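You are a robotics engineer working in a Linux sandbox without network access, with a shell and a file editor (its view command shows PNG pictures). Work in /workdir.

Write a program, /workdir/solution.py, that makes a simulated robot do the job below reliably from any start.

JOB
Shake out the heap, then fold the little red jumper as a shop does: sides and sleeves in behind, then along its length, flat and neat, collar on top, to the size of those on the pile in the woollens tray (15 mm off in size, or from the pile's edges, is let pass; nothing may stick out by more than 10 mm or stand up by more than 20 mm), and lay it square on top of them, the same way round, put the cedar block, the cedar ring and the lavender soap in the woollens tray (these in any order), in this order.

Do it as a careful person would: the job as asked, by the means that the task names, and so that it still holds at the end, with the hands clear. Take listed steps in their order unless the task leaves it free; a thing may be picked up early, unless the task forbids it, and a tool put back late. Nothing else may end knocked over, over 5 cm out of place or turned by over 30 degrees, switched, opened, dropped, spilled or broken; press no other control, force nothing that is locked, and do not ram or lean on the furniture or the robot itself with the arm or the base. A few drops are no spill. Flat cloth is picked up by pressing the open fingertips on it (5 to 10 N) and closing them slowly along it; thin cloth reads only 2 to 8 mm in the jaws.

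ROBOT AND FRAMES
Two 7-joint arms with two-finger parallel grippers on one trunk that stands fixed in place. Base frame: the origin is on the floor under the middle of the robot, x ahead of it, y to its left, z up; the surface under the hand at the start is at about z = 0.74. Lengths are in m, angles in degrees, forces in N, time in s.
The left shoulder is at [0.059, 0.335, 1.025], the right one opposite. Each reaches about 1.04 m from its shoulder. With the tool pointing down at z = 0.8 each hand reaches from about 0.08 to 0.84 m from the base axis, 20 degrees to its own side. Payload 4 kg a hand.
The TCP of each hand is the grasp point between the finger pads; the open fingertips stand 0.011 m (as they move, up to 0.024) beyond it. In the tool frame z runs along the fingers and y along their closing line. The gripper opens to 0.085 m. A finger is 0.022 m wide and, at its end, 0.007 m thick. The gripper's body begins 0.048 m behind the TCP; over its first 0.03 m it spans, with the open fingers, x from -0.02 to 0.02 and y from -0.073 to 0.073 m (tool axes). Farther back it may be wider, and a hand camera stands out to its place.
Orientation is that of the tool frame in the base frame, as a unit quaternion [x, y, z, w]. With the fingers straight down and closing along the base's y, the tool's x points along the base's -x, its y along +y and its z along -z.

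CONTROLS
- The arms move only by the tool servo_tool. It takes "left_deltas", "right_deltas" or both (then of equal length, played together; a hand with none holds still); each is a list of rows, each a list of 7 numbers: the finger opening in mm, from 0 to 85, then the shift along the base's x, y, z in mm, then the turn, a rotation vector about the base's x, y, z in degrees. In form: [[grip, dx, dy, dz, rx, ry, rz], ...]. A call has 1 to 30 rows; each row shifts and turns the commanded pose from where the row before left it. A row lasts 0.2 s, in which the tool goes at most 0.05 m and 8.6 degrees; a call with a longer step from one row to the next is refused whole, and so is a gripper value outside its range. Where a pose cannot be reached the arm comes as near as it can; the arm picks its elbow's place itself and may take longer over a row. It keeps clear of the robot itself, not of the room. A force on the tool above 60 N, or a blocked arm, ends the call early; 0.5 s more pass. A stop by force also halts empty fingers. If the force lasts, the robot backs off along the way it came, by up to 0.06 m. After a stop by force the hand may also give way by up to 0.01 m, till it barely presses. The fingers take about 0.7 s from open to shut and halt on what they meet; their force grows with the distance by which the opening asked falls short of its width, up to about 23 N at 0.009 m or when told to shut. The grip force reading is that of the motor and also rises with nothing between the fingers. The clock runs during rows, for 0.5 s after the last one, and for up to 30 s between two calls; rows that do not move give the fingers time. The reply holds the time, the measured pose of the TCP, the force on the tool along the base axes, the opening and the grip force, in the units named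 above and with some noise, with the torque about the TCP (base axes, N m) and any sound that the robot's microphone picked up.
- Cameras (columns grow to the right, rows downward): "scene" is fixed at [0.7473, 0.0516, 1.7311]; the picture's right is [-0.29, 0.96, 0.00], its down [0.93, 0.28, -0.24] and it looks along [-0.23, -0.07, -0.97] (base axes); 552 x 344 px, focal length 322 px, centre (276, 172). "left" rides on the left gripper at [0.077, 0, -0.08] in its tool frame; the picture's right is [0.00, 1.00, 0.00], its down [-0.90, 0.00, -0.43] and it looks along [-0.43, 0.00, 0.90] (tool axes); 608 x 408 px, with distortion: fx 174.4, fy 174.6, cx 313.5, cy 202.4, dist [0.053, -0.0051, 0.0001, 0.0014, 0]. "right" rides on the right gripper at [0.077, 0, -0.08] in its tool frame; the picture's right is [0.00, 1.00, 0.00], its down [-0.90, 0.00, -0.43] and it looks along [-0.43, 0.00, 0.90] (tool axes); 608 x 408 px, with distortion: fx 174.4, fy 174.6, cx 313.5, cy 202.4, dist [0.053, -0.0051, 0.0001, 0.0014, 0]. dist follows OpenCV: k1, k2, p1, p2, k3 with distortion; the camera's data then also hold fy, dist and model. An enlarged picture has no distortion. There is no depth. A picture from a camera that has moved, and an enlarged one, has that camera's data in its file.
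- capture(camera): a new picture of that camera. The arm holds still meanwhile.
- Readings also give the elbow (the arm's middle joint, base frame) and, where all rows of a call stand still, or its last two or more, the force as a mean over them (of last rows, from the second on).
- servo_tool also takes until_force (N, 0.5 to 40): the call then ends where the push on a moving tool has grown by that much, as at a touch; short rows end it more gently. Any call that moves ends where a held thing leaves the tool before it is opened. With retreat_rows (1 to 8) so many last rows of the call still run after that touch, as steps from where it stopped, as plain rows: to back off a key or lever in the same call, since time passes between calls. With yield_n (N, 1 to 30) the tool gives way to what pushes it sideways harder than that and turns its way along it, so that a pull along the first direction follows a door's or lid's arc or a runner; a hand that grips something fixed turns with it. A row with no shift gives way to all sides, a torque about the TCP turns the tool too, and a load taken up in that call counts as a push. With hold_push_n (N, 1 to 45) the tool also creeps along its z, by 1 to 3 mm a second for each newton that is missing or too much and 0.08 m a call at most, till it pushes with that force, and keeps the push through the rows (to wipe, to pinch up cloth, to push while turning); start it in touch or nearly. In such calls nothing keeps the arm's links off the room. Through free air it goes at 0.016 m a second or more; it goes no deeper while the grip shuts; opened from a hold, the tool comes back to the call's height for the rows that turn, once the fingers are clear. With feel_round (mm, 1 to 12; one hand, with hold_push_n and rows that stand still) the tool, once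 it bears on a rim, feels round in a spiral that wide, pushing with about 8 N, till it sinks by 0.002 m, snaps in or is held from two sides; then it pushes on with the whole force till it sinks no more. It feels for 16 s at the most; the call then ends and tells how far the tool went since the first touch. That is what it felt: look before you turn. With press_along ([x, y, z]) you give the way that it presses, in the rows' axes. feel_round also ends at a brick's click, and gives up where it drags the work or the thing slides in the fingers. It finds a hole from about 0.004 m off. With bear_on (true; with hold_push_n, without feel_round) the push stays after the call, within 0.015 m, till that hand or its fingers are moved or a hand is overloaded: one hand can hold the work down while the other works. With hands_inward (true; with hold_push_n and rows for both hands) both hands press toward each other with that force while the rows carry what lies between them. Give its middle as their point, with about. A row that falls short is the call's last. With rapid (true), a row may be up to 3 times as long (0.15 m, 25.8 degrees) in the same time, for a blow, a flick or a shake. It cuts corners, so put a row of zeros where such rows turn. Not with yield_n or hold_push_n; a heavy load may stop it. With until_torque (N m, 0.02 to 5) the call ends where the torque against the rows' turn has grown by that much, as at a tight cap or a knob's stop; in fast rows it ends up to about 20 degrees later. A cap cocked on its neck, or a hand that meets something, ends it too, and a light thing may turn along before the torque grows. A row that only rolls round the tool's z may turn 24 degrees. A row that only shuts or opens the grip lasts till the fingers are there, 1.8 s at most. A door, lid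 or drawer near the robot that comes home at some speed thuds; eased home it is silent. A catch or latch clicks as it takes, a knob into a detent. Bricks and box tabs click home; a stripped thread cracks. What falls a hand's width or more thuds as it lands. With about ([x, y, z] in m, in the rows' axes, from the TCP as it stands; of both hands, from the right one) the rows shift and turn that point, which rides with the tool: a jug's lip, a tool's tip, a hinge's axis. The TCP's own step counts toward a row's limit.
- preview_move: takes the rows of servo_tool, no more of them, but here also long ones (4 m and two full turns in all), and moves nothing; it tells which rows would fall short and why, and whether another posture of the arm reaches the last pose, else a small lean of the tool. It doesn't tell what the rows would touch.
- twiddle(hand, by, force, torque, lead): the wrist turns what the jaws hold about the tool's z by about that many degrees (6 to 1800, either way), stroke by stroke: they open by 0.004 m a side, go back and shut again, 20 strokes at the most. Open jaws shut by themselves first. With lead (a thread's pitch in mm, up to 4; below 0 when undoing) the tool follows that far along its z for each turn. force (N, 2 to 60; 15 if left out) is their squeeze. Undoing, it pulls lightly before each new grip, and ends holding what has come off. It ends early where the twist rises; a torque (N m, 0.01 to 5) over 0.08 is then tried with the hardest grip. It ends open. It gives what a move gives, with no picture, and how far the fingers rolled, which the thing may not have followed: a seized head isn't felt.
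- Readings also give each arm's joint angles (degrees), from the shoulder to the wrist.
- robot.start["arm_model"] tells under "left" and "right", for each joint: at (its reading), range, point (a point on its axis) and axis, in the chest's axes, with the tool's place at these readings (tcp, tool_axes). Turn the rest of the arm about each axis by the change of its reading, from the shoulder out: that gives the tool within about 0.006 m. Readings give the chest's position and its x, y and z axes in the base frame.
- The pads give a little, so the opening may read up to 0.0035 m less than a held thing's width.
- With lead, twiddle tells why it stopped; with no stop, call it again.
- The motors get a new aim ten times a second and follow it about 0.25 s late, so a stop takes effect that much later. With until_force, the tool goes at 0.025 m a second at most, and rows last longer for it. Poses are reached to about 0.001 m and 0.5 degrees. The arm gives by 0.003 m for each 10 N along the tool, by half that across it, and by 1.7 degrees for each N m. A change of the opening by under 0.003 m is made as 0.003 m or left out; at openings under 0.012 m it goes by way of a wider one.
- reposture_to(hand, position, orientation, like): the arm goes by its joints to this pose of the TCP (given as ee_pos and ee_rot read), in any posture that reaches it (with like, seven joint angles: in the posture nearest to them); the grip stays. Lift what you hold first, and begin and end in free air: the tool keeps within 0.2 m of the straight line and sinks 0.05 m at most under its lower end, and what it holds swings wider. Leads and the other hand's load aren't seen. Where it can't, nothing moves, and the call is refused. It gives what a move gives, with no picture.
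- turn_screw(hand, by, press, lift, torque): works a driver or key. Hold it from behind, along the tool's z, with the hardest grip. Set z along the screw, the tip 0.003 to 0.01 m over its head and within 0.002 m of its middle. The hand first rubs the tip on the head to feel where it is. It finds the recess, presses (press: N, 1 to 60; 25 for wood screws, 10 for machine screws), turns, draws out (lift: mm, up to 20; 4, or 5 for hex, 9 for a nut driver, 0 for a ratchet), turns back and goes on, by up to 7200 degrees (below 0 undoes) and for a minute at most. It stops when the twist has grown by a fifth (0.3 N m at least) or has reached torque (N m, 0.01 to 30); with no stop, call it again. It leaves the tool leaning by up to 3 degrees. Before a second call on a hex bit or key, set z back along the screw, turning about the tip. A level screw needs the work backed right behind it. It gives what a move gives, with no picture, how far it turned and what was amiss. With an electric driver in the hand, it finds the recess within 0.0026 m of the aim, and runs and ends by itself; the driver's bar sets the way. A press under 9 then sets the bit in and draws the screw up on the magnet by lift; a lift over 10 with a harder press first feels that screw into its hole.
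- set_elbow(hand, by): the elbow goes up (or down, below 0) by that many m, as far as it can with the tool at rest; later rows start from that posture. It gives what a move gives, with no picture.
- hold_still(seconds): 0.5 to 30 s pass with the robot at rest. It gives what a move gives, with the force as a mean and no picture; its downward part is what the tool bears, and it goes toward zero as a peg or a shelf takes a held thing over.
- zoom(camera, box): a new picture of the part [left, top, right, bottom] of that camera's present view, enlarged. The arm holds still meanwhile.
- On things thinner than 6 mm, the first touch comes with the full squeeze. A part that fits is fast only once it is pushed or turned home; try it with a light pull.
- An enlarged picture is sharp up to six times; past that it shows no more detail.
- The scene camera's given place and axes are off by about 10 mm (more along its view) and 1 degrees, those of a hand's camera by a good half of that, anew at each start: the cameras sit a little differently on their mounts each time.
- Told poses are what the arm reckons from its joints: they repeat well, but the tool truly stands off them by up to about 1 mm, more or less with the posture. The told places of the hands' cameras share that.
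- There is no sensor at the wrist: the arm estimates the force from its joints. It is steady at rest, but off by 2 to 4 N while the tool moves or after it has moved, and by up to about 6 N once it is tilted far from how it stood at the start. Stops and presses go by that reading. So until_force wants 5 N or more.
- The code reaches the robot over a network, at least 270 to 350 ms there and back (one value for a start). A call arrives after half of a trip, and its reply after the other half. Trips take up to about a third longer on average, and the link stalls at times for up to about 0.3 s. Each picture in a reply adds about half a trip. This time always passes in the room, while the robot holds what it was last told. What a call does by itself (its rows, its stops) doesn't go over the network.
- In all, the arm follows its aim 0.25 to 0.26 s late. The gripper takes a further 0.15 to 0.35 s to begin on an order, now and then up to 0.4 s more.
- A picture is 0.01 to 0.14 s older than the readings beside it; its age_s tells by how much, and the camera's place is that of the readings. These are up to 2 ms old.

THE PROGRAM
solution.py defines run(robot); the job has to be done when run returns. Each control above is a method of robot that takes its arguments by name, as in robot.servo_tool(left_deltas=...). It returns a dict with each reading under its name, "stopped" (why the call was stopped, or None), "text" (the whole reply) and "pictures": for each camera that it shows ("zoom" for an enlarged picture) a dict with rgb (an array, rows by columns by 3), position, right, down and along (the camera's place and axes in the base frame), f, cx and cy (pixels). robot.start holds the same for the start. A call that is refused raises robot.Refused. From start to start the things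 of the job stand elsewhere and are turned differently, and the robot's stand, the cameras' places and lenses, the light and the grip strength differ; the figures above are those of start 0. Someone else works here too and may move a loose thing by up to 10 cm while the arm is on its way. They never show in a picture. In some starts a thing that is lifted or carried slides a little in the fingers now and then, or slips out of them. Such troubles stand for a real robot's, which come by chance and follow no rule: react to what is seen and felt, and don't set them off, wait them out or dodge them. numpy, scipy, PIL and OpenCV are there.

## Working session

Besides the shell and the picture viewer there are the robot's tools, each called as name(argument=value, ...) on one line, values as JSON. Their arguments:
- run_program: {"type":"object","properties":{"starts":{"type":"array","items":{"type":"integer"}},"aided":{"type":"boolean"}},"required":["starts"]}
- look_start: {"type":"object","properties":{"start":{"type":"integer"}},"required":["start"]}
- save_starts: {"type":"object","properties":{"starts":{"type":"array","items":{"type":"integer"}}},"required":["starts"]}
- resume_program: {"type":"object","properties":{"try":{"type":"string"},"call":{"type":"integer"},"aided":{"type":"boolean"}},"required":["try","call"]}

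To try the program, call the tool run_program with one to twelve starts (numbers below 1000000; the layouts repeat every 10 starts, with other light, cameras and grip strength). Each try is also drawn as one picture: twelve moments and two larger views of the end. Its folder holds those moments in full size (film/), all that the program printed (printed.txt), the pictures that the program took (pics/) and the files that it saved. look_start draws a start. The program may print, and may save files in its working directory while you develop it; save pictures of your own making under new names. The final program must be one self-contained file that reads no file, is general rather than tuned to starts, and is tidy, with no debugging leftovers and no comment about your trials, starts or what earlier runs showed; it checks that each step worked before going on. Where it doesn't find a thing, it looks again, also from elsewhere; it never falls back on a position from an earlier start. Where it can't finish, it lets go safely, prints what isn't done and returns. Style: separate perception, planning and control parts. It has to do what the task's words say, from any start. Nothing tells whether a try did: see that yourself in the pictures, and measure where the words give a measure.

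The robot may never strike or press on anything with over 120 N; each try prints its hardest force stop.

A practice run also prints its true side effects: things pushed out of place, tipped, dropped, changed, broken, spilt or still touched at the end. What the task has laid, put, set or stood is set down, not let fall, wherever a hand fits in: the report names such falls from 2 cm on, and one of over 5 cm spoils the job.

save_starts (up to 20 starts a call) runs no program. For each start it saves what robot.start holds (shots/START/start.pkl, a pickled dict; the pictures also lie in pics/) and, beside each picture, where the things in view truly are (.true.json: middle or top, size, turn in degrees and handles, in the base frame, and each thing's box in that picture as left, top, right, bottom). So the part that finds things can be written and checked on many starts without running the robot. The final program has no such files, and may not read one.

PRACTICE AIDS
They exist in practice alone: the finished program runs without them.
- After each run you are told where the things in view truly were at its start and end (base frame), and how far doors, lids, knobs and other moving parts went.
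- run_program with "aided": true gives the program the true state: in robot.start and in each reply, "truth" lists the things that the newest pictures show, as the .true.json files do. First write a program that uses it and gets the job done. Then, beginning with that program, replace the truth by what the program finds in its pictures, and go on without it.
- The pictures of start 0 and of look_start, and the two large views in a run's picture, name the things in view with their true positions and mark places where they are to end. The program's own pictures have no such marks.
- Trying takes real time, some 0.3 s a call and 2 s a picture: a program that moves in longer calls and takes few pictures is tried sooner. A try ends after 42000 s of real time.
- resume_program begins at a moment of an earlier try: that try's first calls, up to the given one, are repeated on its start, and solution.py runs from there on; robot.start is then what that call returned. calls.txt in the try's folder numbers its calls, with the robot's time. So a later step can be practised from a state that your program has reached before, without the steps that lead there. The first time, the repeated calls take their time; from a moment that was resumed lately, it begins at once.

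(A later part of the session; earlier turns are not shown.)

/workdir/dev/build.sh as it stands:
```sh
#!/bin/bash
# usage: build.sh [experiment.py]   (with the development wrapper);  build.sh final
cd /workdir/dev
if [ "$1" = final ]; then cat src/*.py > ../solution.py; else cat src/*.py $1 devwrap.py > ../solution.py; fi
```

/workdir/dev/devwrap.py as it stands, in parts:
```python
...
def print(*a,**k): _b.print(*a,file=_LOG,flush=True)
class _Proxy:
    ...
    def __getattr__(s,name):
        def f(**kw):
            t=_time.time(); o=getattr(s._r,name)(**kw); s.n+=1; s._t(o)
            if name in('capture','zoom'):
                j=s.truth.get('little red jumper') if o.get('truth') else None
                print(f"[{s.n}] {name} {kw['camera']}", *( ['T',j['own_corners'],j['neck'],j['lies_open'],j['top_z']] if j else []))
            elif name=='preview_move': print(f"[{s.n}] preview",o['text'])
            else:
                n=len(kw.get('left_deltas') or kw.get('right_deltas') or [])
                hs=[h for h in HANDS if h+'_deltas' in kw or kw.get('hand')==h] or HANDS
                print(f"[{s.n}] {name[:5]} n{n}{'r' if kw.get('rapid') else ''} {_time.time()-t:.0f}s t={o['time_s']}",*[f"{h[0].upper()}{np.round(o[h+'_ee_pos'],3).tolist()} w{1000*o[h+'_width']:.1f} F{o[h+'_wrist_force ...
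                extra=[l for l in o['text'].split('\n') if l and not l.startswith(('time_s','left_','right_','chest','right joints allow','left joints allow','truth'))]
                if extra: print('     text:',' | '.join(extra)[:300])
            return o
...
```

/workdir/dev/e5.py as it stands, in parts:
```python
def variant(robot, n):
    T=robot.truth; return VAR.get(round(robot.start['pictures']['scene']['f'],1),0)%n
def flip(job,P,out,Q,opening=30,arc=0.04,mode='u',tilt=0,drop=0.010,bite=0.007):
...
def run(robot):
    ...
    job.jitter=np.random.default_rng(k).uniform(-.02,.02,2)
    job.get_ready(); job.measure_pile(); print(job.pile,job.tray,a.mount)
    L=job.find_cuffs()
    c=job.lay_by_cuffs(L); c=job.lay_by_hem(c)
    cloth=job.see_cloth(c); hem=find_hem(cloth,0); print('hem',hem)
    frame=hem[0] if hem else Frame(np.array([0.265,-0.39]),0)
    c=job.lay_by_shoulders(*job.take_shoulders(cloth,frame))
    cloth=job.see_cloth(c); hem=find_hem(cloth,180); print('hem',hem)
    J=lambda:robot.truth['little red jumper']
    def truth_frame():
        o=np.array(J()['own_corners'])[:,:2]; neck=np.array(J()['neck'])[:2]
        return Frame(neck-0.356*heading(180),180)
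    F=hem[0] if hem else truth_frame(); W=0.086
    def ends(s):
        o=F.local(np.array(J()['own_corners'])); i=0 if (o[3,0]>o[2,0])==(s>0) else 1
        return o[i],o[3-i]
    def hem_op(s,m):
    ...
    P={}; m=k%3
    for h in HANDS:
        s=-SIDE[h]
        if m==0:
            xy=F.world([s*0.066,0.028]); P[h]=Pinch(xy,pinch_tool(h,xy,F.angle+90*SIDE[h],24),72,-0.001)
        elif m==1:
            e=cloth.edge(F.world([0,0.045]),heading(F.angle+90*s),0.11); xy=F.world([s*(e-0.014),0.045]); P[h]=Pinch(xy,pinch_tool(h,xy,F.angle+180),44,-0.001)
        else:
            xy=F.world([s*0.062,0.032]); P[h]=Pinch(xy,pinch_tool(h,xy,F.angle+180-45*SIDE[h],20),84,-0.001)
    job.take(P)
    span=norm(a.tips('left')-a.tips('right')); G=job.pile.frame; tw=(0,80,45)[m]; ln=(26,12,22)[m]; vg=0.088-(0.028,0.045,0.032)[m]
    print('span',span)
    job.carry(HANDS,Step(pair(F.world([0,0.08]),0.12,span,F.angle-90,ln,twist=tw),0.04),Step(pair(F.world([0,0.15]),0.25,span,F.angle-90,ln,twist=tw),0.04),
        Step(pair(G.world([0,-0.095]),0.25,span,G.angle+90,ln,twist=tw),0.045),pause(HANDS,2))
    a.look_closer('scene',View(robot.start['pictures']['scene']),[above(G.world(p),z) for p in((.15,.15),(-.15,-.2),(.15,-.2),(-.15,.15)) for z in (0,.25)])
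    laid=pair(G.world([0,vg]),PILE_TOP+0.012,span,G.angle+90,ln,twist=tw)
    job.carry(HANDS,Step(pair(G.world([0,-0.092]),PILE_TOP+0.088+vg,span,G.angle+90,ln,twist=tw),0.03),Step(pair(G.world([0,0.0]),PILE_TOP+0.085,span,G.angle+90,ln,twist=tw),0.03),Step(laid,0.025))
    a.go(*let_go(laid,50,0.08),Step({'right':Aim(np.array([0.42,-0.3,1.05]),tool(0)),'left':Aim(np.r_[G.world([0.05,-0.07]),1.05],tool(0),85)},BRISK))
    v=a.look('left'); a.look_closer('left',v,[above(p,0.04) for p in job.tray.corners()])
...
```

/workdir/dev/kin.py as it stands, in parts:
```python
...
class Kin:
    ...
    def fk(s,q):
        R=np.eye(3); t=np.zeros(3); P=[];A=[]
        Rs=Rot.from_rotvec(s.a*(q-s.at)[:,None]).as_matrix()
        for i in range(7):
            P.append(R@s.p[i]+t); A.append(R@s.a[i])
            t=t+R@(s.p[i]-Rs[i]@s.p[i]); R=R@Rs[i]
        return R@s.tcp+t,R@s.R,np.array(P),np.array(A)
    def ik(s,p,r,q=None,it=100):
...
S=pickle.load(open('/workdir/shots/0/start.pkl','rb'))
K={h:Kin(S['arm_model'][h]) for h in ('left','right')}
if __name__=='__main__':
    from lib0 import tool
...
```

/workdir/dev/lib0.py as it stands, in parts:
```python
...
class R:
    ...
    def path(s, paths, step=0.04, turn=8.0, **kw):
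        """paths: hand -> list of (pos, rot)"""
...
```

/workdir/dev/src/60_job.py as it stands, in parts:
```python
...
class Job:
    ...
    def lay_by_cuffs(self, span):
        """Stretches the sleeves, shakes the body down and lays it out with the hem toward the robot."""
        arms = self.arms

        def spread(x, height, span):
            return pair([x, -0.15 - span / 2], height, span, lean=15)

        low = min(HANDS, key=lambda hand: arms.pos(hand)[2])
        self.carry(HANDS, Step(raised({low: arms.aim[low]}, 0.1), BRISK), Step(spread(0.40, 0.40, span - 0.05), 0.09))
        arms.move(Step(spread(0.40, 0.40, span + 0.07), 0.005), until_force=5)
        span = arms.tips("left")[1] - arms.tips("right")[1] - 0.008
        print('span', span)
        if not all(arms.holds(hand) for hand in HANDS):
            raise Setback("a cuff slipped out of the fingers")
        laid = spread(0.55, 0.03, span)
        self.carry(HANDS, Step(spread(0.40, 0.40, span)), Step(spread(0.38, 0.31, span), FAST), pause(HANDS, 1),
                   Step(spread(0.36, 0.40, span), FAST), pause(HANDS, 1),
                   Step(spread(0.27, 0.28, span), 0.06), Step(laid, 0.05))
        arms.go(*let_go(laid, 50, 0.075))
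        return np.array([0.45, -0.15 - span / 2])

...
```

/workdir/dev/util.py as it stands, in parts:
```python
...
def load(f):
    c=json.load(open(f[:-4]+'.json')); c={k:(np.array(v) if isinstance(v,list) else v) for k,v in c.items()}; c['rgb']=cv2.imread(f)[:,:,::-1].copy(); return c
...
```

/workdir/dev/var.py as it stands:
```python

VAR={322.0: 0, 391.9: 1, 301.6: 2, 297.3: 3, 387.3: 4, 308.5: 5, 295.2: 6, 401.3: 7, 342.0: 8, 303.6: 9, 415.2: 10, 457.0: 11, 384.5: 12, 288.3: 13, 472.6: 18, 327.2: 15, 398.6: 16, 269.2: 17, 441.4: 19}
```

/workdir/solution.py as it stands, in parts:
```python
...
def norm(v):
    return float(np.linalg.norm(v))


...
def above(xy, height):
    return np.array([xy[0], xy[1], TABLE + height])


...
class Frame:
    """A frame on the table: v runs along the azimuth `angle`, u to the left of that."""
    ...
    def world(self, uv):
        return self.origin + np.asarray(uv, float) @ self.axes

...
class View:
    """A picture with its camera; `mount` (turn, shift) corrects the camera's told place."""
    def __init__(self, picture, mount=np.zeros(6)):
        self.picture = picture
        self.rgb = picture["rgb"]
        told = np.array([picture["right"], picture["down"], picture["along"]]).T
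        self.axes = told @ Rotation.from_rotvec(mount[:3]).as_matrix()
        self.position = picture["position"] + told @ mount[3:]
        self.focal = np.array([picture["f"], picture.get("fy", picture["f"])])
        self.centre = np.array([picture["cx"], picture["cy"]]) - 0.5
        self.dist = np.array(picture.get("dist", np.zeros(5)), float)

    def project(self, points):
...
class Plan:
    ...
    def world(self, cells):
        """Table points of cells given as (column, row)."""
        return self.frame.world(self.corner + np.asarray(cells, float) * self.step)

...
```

```bash
cd /workdir/dev; sed -i 's/xy=F.world(\[s\*0.062,0.032\])/xy=F.world([s*0.066,0.026])/; s/(0.028,0.045,0.032)/(0.028,0.045,0.026)/' e5.py
sed -i 's/else cat src\/\*.py \$1 devwrap.py/else cat src\/*.py var.py $1 devwrap.py/' build.sh
cat > mock.py <<'EOF'
import sys,os,pickle,numpy as np,cv2,importlib.util
sys.path.insert(0,'/workdir/dev')
from kin import Kin
from scipy.spatial.transform import Rotation as Rot
HALF=np.array([[0,0],[.1285,0],[.15,.18],[.16,.03],[.21,.03],[.215,.22],[.128,.316],[.061,.352],[.047,.369],[0,.356]])
BODY=np.vstack([HALF,HALF[::-1]*[-1,1]])
TH=np.array([[0,0],[.1285,0],[.14,.1],[.25,.18],[.38,.18],[.38,.21],[0,.206]]); TLAY=np.vstack([TH,TH[::-1]*[-1,1]])
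class Mock:
    class Refused(Exception): pass
    def __init__(s,n=0):
        s.start=pickle.load(open(f'/workdir/shots/{n}/start.pkl','rb'))
        s.K={h:Kin(s.start['arm_model'][h]) for h in('left','right')}; s.q={h:s.K[h].at.copy() for h in s.K}; s.g={h:85 for h in s.K}; s.t=0; s.stage=0; s.awake=0
    def pose(s,h): x,R,_,_=s.K[h].fk(s.q[h]); return x,Rot.from_matrix(R)
    def out(s,**k):
        o={'stopped':None,'text':'','time_s':round(s.t,1),'pictures':{}}
        for h in s.K:
            p,r=s.pose(h); o.update({h+'_ee_pos':p.round(4).tolist(),h+'_ee_rot':r.as_quat().tolist(),h+'_width':max(s.g[h],5)/1000,h+'_wrist_force':[0,0,0],h+'_joint angles':np.degrees(s.q[h]).round().tolist()})
        o.update(k); return o
    def reposture_to(s,hand,position,orientation,like=None):
        s.q[hand],e=s.K[hand].ik(np.array(position),Rot.from_quat(orientation),np.radians(like)); assert e<2e-3,e; return s.out()
    def hold_still(s,seconds): s.t+=seconds; return s.out()
    def servo_tool(s,rapid=False,**kw):
        both=max(s.g.values())==0; held=min(s.g.values())==0
        for h in s.K:
            rows=kw.get(h+'_deltas')
            if not rows: continue
            assert len(rows)<=30; p,r=s.pose(h); n=len(rows)
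            for w in rows:
                k=3 if rapid else 1
                assert np.linalg.norm(w[1:4])<=50*k and np.linalg.norm(w[4:])<=8.6*k and 0<=w[0]<=85,w
                p=p+np.array(w[1:4])/1000; r=Rot.from_rotvec(w[4:],degrees=True)*r; s.g[h]=w[0]
                s.q[h],e=s.K[h].ik(p,r,s.q[h])
                if e>3e-3: print('unreach',h,p.round(3),round(e,3),np.degrees(s.q[h]).round())
                if kw.get('until_force') and len(kw)>2 and w is rows[len(rows)*2//3]: break
        if both and min(s.g.values())>0: s.stage+=1
        s.t+=0.85+0.2*n
        if held or min(s.g.values())==0: s.awake+=0.85+0.2*n
        return s.out(stopped='force' if kw.get('until_force') else None)
    def frame(s): return sol.Frame(np.array([[.33,-.52],[.265,-.39],[.63,-.39]][min(s.stage,3)-1]),[0,0,180][min(s.stage,3)-1])
    def cam(s,c):
        cam=dict(s.start['pictures'][c])
        if c!='scene':
            p,r=s.pose(c); cam.update(position=p+r.apply([.077,0,-.08]),right=r.apply([0,1,0]),down=r.apply([-.903,0,-.43]),along=r.apply([-.43,0,.903]))
        im=np.full_like(cam['rgb'],150); held=[h for h in s.K if s.g[h]<10]; v=sol.View(cam)
        if s.stage:
            B=TLAY if s.stage==1 else BODY
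            B=np.vstack([np.linspace(a,b,10) for a,b in zip(B,np.roll(B,-1,0))])
            cv2.fillPoly(im,[np.clip(v.project([sol.above(x,.004) for x in s.frame().world(B)]),-3000,3000).round().astype(np.int32)],(120,40,20))
        else:
            if held:
                h=held[0]; p=s.pose(h)[0]; L=0.72 if h=='right' else .38; sg=1 if h=='right' else -1; z=p[2]-np.linspace(0,L-.03,60)
                P=np.c_[np.full(60,p[0]),p[1]+sg*np.maximum(.74-z,0),np.maximum(z,.745)]
            else: P=np.c_[np.full(60,.46),np.linspace(-.4,-.25,60),np.full(60,.76)]
            for u,x in zip(v.project(P),P):
                if np.abs(u).max()<2000: cv2.circle(im,tuple(map(int,u)),int(cam['f']*(.03 if held else .08)/np.linalg.norm(x-cam['position'])),(120,40,20),-1)
        cam['rgb']=im; return cam
    def truth(s):
        F=s.frame(); w=lambda uv:[*F.world(uv).round(3).tolist(),.745]
        return [{'name':'little red jumper','own_corners':[w([.185,.03]),w([-.185,.03]),w([-.153,.3]),w([.153,.3])],'neck':w([0,.356]),'lies_open':1,'top_z':.75}]
    def capture(s,camera): s.t+=.5; return s.out(pictures={camera:s.cam(camera)},truth=s.truth())
    def zoom(s,camera,box): s.t+=.5; return s.out(pictures={'zoom':s.cam(camera)},truth=s.truth())
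if __name__=='__main__':
    os.chdir('/tmp'); sp=importlib.util.spec_from_file_location('sol','/workdir/solution.py'); sol=importlib.util.module_from_spec(sp); sys.modules['sol']=sol; sp.loader.exec_module(sol)
    sol.find_tray=lambda v:sol.Box(sol.Frame(np.array([.42,.05]),2),np.array([.27,.29]))
    sol.find_pile=lambda v,t:sol.Box(sol.Frame(np.array([.44,.02]),2),np.array([.171,.176]))
    m=Mock(int(sys.argv[1]) if len(sys.argv)>1 else 0); sol.run(m); print('awake',m.awake)
    if len(sys.argv)<3: print(open('log.txt').read())
EOF
./build.sh e5.py; python3 mock.py 0 | cut -c1-230
```

```text
unreach right [ 0.577 -0.484  0.814] 0.01 [-175.  -71. -102.   79.  -78.   99.  147.]
unreach right [ 0.568 -0.489  0.866] 0.075 [-175.  -73.  -95.   70.  -82.  117.  160.]
unreach right [ 0.554 -0.489  0.94 ] 0.085 [-175.  -63.  -99.   70.  -74.  117.  160.]
unreach right [ 0.539 -0.489  1.014] 0.101 [-175.  -54. -104.   68.  -67.  117.  157.]
unreach right [ 0.525 -0.49   1.088] 0.126 [-175.  -45. -109.   64.  -63.  117.  152.]
unreach right [ 0.511 -0.49   1.161] 0.162 [-175.  -38. -114.   58.  -62.  117.  145.]
unreach right [ 0.497 -0.491  1.235] 0.213 [-175.  -32. -119.   50.  -66.  117.  136.]
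unreach right [ 0.497 -0.491  1.235] 0.213 [-175.  -32. -119.   50.  -66.  117.  136.]
unreach right [ 0.507 -0.491  1.155] 0.156 [-175.  -38. -113.   61.  -63.  117.  149.]
unreach right [ 0.507 -0.491  1.155] 0.156 [-175.  -38. -113.   61.  -63.  117.  149.]
unreach right [ 0.526 -0.49   1.235] 0.226 [-175.  -34. -119.   46.  -71.  117.  132.]
unreach right [ 0.526 -0.49   1.235] 0.226 [-175.  -34. -119.   46.  -71.  117.  132.]
unreach right [ 0.571 -0.49   1.204] 0.205 [-175.  -39. -114.   49.  -76.  117.  137.]
unreach right [ 0.616 -0.491  1.174] 0.194 [-175.  -44. -109.   51.  -85.  117.  142.]
unreach right [ 0.661 -0.491  1.143] 0.19 [-175.  -50. -103.   52.  -95.  117.  145.]
unreach right [ 0.661 -0.491  1.143] 0.19 [-175.  -50. -103.   52.  -95.  117.  145.]
unreach right [ 0.627 -0.49   1.109] 0.14 [-175.  -50. -101.   63.  -89.  117.  156.]
unreach right [ 0.594 -0.489  1.076] 0.099 [-175.  -50.  -98.   73.  -85.  117.  167.]
unreach right [ 0.56  -0.488  1.042] 0.065 [-175.  -52.  -94.   82.  -82.  117.  175.]
unreach right [ 0.526 -0.488  1.009] 0.069 [-175.  -42. -107.   92.  -69.  102.  175.]
unreach right [ 0.493 -0.487  0.975] 0.091 [-175.  -36. -116.  101.  -62.   89.  175.]
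unreach right [ 0.459 -0.486  0.942] 0.115 [-175.  -32. -121.  110.  -59.   79.  175.]
unreach right [ 0.425 -0.486  0.908] 0.142 [-175.  -30. -124.  119.  -58.   71.  175.]
unreach right [ 0.391 -0.485  0.875] 0.173 [-175.  -29. -127.  127.  -60.   63.  175.]
unreach right [ 0.358 -0.484  0.841] 0.213 [-175.  -30. -127.  135.  -64.   56.  175.]
unreach right [ 0.324 -0.484  0.807] 0.276 [-175.  -36. -122.  141.  -72.   56.  175.]
unreach right [ 0.29  -0.483  0.774] 0.365 [-175.  -55. -106.  145.  -81.   75.  175.]
EXC sol.Setback: a move ended early: fell short
awake 57.30000000000001
variant 0
[1] repos n0 0s t=0 R[0.44,-0.33,1.08] w85.0 F[0,0,0] q[-50,23,-72,88,22,85,-23]
[2] repos n0 0s t=0 L[0.44,0.33,1.08] w85.0 F[0,0,0] q[-43,17,-58,88,15,83,-15]
[3] servo n4r 0s t=1.6 L[0.58,0.08,1.12] w85.0 F[0,0,0] q[8,38,-49,51,35,94,-44]
[4] capture left T [[0.6, -0.575, 0.745], [0.6, -0.205, 0.745], [0.33, -0.237, 0.745], [0.33, -0.543, 0.745]] [0.274, -0.39, 0.745] 1 0.75
[5] servo n5r 0s t=4.0 L[0.62,0.1,1.0] w85.0 F[0,0,0] q[-10,56,-72,58,41,84,46]
[6] capture left T [[0.6, -0.575, 0.745], [0.6, -0.205, 0.745], [0.33, -0.237, 0.745], [0.33, -0.543, 0.745]] [0.274, -0.39, 0.745] 1 0.75
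[7] servo n5r 0s t=6.3 L[0.62,0.05,0.93] w85.0 F[0,0,0] q[10,45,-40,73,42,63,-55]
[8] capture left T [[0.6, -0.575, 0.745], [0.6, -0.205, 0.745], [0.33, -0.237, 0.745], [0.33, -0.543, 0.745]] [0.274, -0.39, 0.745] 1 0.75
[9] servo n5r 0s t=8.7 L[0.6,0.0,0.98] w85.0 F[0,0,0] q[25,40,-22,65,26,67,-139]
[10] capture left T [[0.6, -0.575, 0.745], [0.6, -0.205, 0.745], [0.33, -0.237, 0.745], [0.33, -0.543, 0.745]] [0.274, -0.39, 0.745] 1 0.75
[11] servo n6r 0s t=11.2 L[0.4,0.38,1.1] w85.0 F[0,0,0] q[-50,8,-47,91,6,84,2]
[12] servo n4r 0s t=12.9 R[0.58,-0.08,1.12] w85.0 F[0,0,0] q[6,40,-56,50,40,96,-46]
[13] capture right T [[0.6, -0.575, 0.745], [0.6, -0.205, 0.745], [0.33, -0.237, 0.745], [0.33, -0.543, 0.745]] [0.274, -0.39, 0.745] 1 0.75
[14] servo n5r 0s t=15.2 R[0.62,-0.1,1.0] w85.0 F[0,0,0] q[-11,58,-78,58,46,87,44]
[15] capture right T [[0.6, -0.575, 0.745], [0.6, -0.205, 0.745], [0.33, -0.237, 0.745], [0.33, -0.543, 0.745]] [0.274, -0.39, 0.745] 1 0.75
[16] servo n5r 0s t=17.6 R[0.62,-0.05,0.93] w85.0 F[0,0,0] q[7,48,-48,72,48,66,-59]
[17] capture right T [[0.6, -0.575, 0.745], [0.6, -0.205, 0.745], [0.33, -0.237, 0.745], [0.33, -0.543, 0.745]] [0.274, -0.39, 0.745] 1 0.75
[18] servo n5r 0s t=20.0 R[0.6,-0.0,0.98] w85.0 F[0,0,0] q[21,42,-31,65,32,69,-142]
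[19] capture right T [[0.6, -0.575, 0.745], [0.6, -0.205, 0.745], [0.33, -0.237, 0.745], [0.33, -0.543, 0.745]] [0.274, -0.39, 0.745] 1 0.75
[20] servo n6r 0s t=22.5 R[0.4,-0.38,1.1] w85.0 F[0,0,0] q[-66,13,-71,91,13,85,-6]
[21] servo n5r 0s t=24.4 L[0.37,0.02,1.12] w85.0 F[0,0,0] q[11,26,-56,71,21,94,-63]
[22] capture left T [[0.6, -0.575, 0.745], [0.6, -0.205, 0.745], [0.33, -0.237, 0.745], [0.33, -0.543, 0.745]] [0.274, -0.39, 0.745] 1 0.75
Box(frame=Frame(origin=array([0.44, 0.02]), angle=2), size=array([0.171, 0.176])) Box(frame=Frame(origin=array([0.42, 0.05]), angle=2), size=array([0.27, 0.29])) {'left': array([ 0.003,  0.001, -0.002, -0.001, -0.001, -0.002]), 'r
[23] servo n5r 0s t=26.7 L[0.42,0.08,1.0] w85.0 F[0,0,0] q[-52,80,-94,120,31,28,52] R[0.4,-0.36,1.15] w85.0 F[0,0,0] q[-79,-19,-47,99,-24,77,34]
[24] capture right T [[0.6, -0.575, 0.745], [0.6, -0.205, 0.745], [0.33, -0.237, 0.745], [0.33, -0.543, 0.745]] [0.274, -0.39, 0.745] 1 0.75
[25] servo n10r 0s t=30.1 L[0.463,-0.329,0.846] w85.0 F[0,0,0] q[51,67,-25,35,23,65,-1] R[0.36,-0.72,1.1] w85.0 F[0,0,0] q[-72,44,-41,42,12,115,41]
[26] servo n2 0s t=31.3 L[0.464,-0.329,0.788] w85.0 F[0,0,0] q[51,71,-24,37,24,60,-1]
[27] servo n1 0s t=32.4 L[0.464,-0.329,0.788] w5.0 F[0,0,0] q[51,71,-24,37,24,60,-1]
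[28] servo n17r 0s t=36.6 L[0.41,-0.389,1.317] w5.0 F[0,0,0] q[50,28,-25,64,37,16,-26] R[0.36,-0.72,1.1] w85.0 F[0,0,0] q[-72,44,-41,42,12,115,41]
[29] capture right T [[0.6, -0.575, 0.745], [0.6, -0.205, 0.745], [0.33, -0.237, 0.745], [0.33, -0.543, 0.745]] [0.274, -0.39, 0.745] 1 0.75
lowest 0.22264451132332708 L 0.337355488676673
[30] servo n8r 0s t=39.6 L[0.412,-0.213,0.921] w5.0 F[0,0,0] q[62,34,13,112,47,-21,-42]
[31] capture right T [[0.6, -0.575, 0.745], [0.6, -0.205, 0.745], [0.33, -0.237, 0.745], [0.33, -0.543, 0.745]] [0.274, -0.39, 0.745] 1 0.75
end [ 0.415 -0.392] -89.20884510331045
[32] servo n7r 0s t=42.3 R[0.415,-0.396,0.79] w70.0 F[0,0,0] q[-60,51,-55,115,35,41,78]
[33] servo n9 0s t=45.0 R[0.415,-0.399,0.763] w5.0 F[0,0,0] q[-58,54,-51,116,38,37,77]
pinch {'right': (70, 5.0, np.int64(0))}
[34] servo n14r 0s t=48.6 L[0.42,0.08,1.0] w85.0 F[0,0,0] q[3,31,13,122,103,-82,-26] R[0.404,-0.296,1.548] w5.0 F[0,0,0] q[-118,17,-113,49,-36,89,40]
[35] capture left T [[0.6, -0.575, 0.745], [0.6, -0.205, 0.745], [0.33, -0.237, 0.745], [0.33, -0.543, 0.745]] [0.274, -0.39, 0.745] 1 0.75
lowest 0.10553681166977735 L 0.6844631883302227
[36] servo n7r 0s t=51.4 R[0.404,-0.476,1.263] w5.0 F[0,0,0] q[-120,43,-99,92,-24,71,77]
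[37] capture left T [[0.6, -0.575, 0.745], [0.6, -0.205, 0.745], [0.33, -0.237, 0.745], [0.33, -0.543, 0.745]] [0.274, -0.39, 0.745] 1 0.75
end [ 0.408 -0.296] 89.19997606431038
[38] servo n7r 0s t=54.1 L[0.408,-0.292,0.79] w70.0 F[0,0,0] q[69,61,28,62,135,-53,-120]
[39] servo n9 0s t=56.8 L[0.408,-0.289,0.763] w5.0 F[0,0,0] q[68,62,27,64,134,-50,-119]
pinch {'left': (70, 5.0, np.int64(0))}
[40] servo n6r 0s t=58.8 L[0.4,-0.144,1.166] w5.0 F[0,0,0] q[65,32,37,46,148,-97,-130] R[0.396,-0.785,1.164] w5.0 F[0,0,0] q[-76,46,-72,34,41,110,125]
[41] servo n23 0s t=64.2 L[0.4,-0.144,1.166] w5.0 F[0,0,0] q[65,32,37,46,148,-97,-130] R[0.394,-0.864,1.164] w5.0 F[0,0,0] q[-80,47,-72,35,46,98,130]
span 0.7100974353587441
[42] servo n16r 0s t=68.3 L[0.55,-0.144,0.796] w5.0 F[0,0,0] q[51,59,28,63,137,-59,-105] R[0.546,-0.861,0.794] w5.0 F[0,0,0] q[-64,78,-63,34,53,79,124]
[43] servo n8 0s t=70.8 L[0.55,-0.144,0.871] w50.0 F[0,0,0] q[52,55,31,59,139,-67,-109] R[0.546,-0.861,0.869] w50.0 F[0,0,0] q[-63,73,-64,30,51,85,125]
[44] servo n5r 0s t=72.6 L[0.42,0.08,1.0] w85.0 F[0,0,0] q[1,31,10,122,104,-80,-27] R[0.38,-0.505,1.15] w85.0 F[0,0,0] q[-138,12,-112,94,3,72,27]
[45] capture right T [[0.36, -0.335, 0.745], [0.36, -0.705, 0.745], [0.63, -0.673, 0.745], [0.63, -0.367, 0.745]] [0.686, -0.52, 0.745] 1 0.75
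[46] zoom right T [[0.36, -0.335, 0.745], [0.36, -0.705, 0.745], [0.63, -0.673, 0.745], [0.63, -0.367, 0.745]] [0.686, -0.52, 0.745] 1 0.75
hem (Frame(origin=array([ 0.328, -0.518]), angle=-0.337030109857821), 0.2550044117265425)
[47] servo n8r 0s t=76.0 L[0.342,-0.401,0.796] w44.0 F[0,0,0] q[74,70,31,38,139,-62,-141] R[0.341,-0.632,0.795] w44.0 F[0,0,0] q[-88,58,-63,103,49,61,96]
[48] servo n8 0s t=78.5 L[0.342,-0.4,0.763] w5.0 F[0,0,0] q[74,72,30,39,138,-59,-140] R[0.341,-0.633,0.762] w5.0 F[0,0,0] q[-87,61,-60,104,53,58,94]
pinch {'left': (44, 5.0, np.int64(0)), 'right': (44, 5.0, np.int64(0))}
[49] servo n28r 0s t=85.0 L[0.265,-0.273,0.775] w5.0 F[0,0,0] q[108,61,48,87,145,-31,-144] R[0.265,-0.506,0.775] w5.0 F[0,0,0] q[-106,48,-48,142,57,7,105]
[50] servo n7 0s t=87.2 L[0.265,-0.273,0.825] w30.0 F[0,0,0] q[109,57,52,86,147,-36,-144] R[0.265,-0.506,0.825] w30.0 F[0,0,0] q[-118,48,-68,140,46,22,109]
[51] servo n5r 0s t=89.0 L[0.42,0.08,1.0] w85.0 F[0,0,0] q[-52,68,-83,120,175,-25,-93] R[0.41,-0.39,1.15] w85.0 F[0,0,0] q[-162,9,-150,98,0,70,12]
[52] capture right T [[0.295, -0.205, 0.745], [0.295, -0.575, 0.745], [0.565, -0.543, 0.745], [0.565, -0.237, 0.745]] [0.621, -0.39, 0.745] 1 0.75
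[53] zoom right T [[0.295, -0.205, 0.745], [0.295, -0.575, 0.745], [0.565, -0.543, 0.745], [0.565, -0.237, 0.745]] [0.621, -0.39, 0.745] 1 0.75
hem (Frame(origin=array([ 0.265, -0.388]), angle=-0.3390243244514579), 0.2535044378309777)
shoulder edge left 0.0
shoulder edge right 0.0020000000000000018
[54] servo n8r 0s t=92.5 L[0.583,-0.297,0.796] w44.0 F[0,0,0] q[50,69,6,38,166,-50,-159] R[0.587,-0.479,0.795] w44.0 F[0,0,0] q[-175,-59,-124,85,-60,70,126]
[55] servo n8 0s t=95.0 L[0.583,-0.296,0.763] w5.0 F[0,0,0] q[49,72,5,39,165,-47,-158] R[0.586,-0.479,0.762] w5.0 F[0,0,0] q[-175,-62,-124,86,-64,68,128]
pinch {'left': (44, 5.0, np.int64(0)), 'right': (44, 5.0, np.int64(0))}
[56] servo n27r 1s t=101.2 L[0.29,-0.296,0.774] w5.0 F[0,0,0] q[95,56,29,84,174,-24,-149] R[0.327,-0.39,0.78] w5.0 F[0,0,0] q[-175,-55,-106,145,-81,75,175]
     SHORT {'left': (array([ 0.29 , -0.296,  0.774]), 0.1), 'right': (array([ 0.29 , -0.484,  0.774]), 67.1)}
Traceback (most recent call last):
  File "/workdir/solution.py", line 1007, in run
    try: _run(p)
         ~~~~^^^
  File "/workdir/solution.py", line 906, in run
    c=job.lay_by_shoulders(*job.take_shoulders(cloth,frame))
  File "/workdir/solution.py", line 864, in lay_by_shoulders
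    self.carry(HANDS, Step(pair(middle - [0.02, 0], 0.1, span, lean=28), 0.06),
    ~~~~~~~~~~^^^^^^^^^^^^^^^^^^^^^^^^^^^^^^^^^^^^^^^^^^^^^^^^^^^^^^^^^^^^^^^^^
  File "/workdir/solution.py", line 734, in carry
    self.arms.go(*steps)
    ~~~~~~~~~~~~^^^^^^^^
  File "/workdir/solution.py", line 598, in go
    raise Setback(f"a move ended early: {ended}")
sol.Setback: a move ended early: fell short

real 2
```

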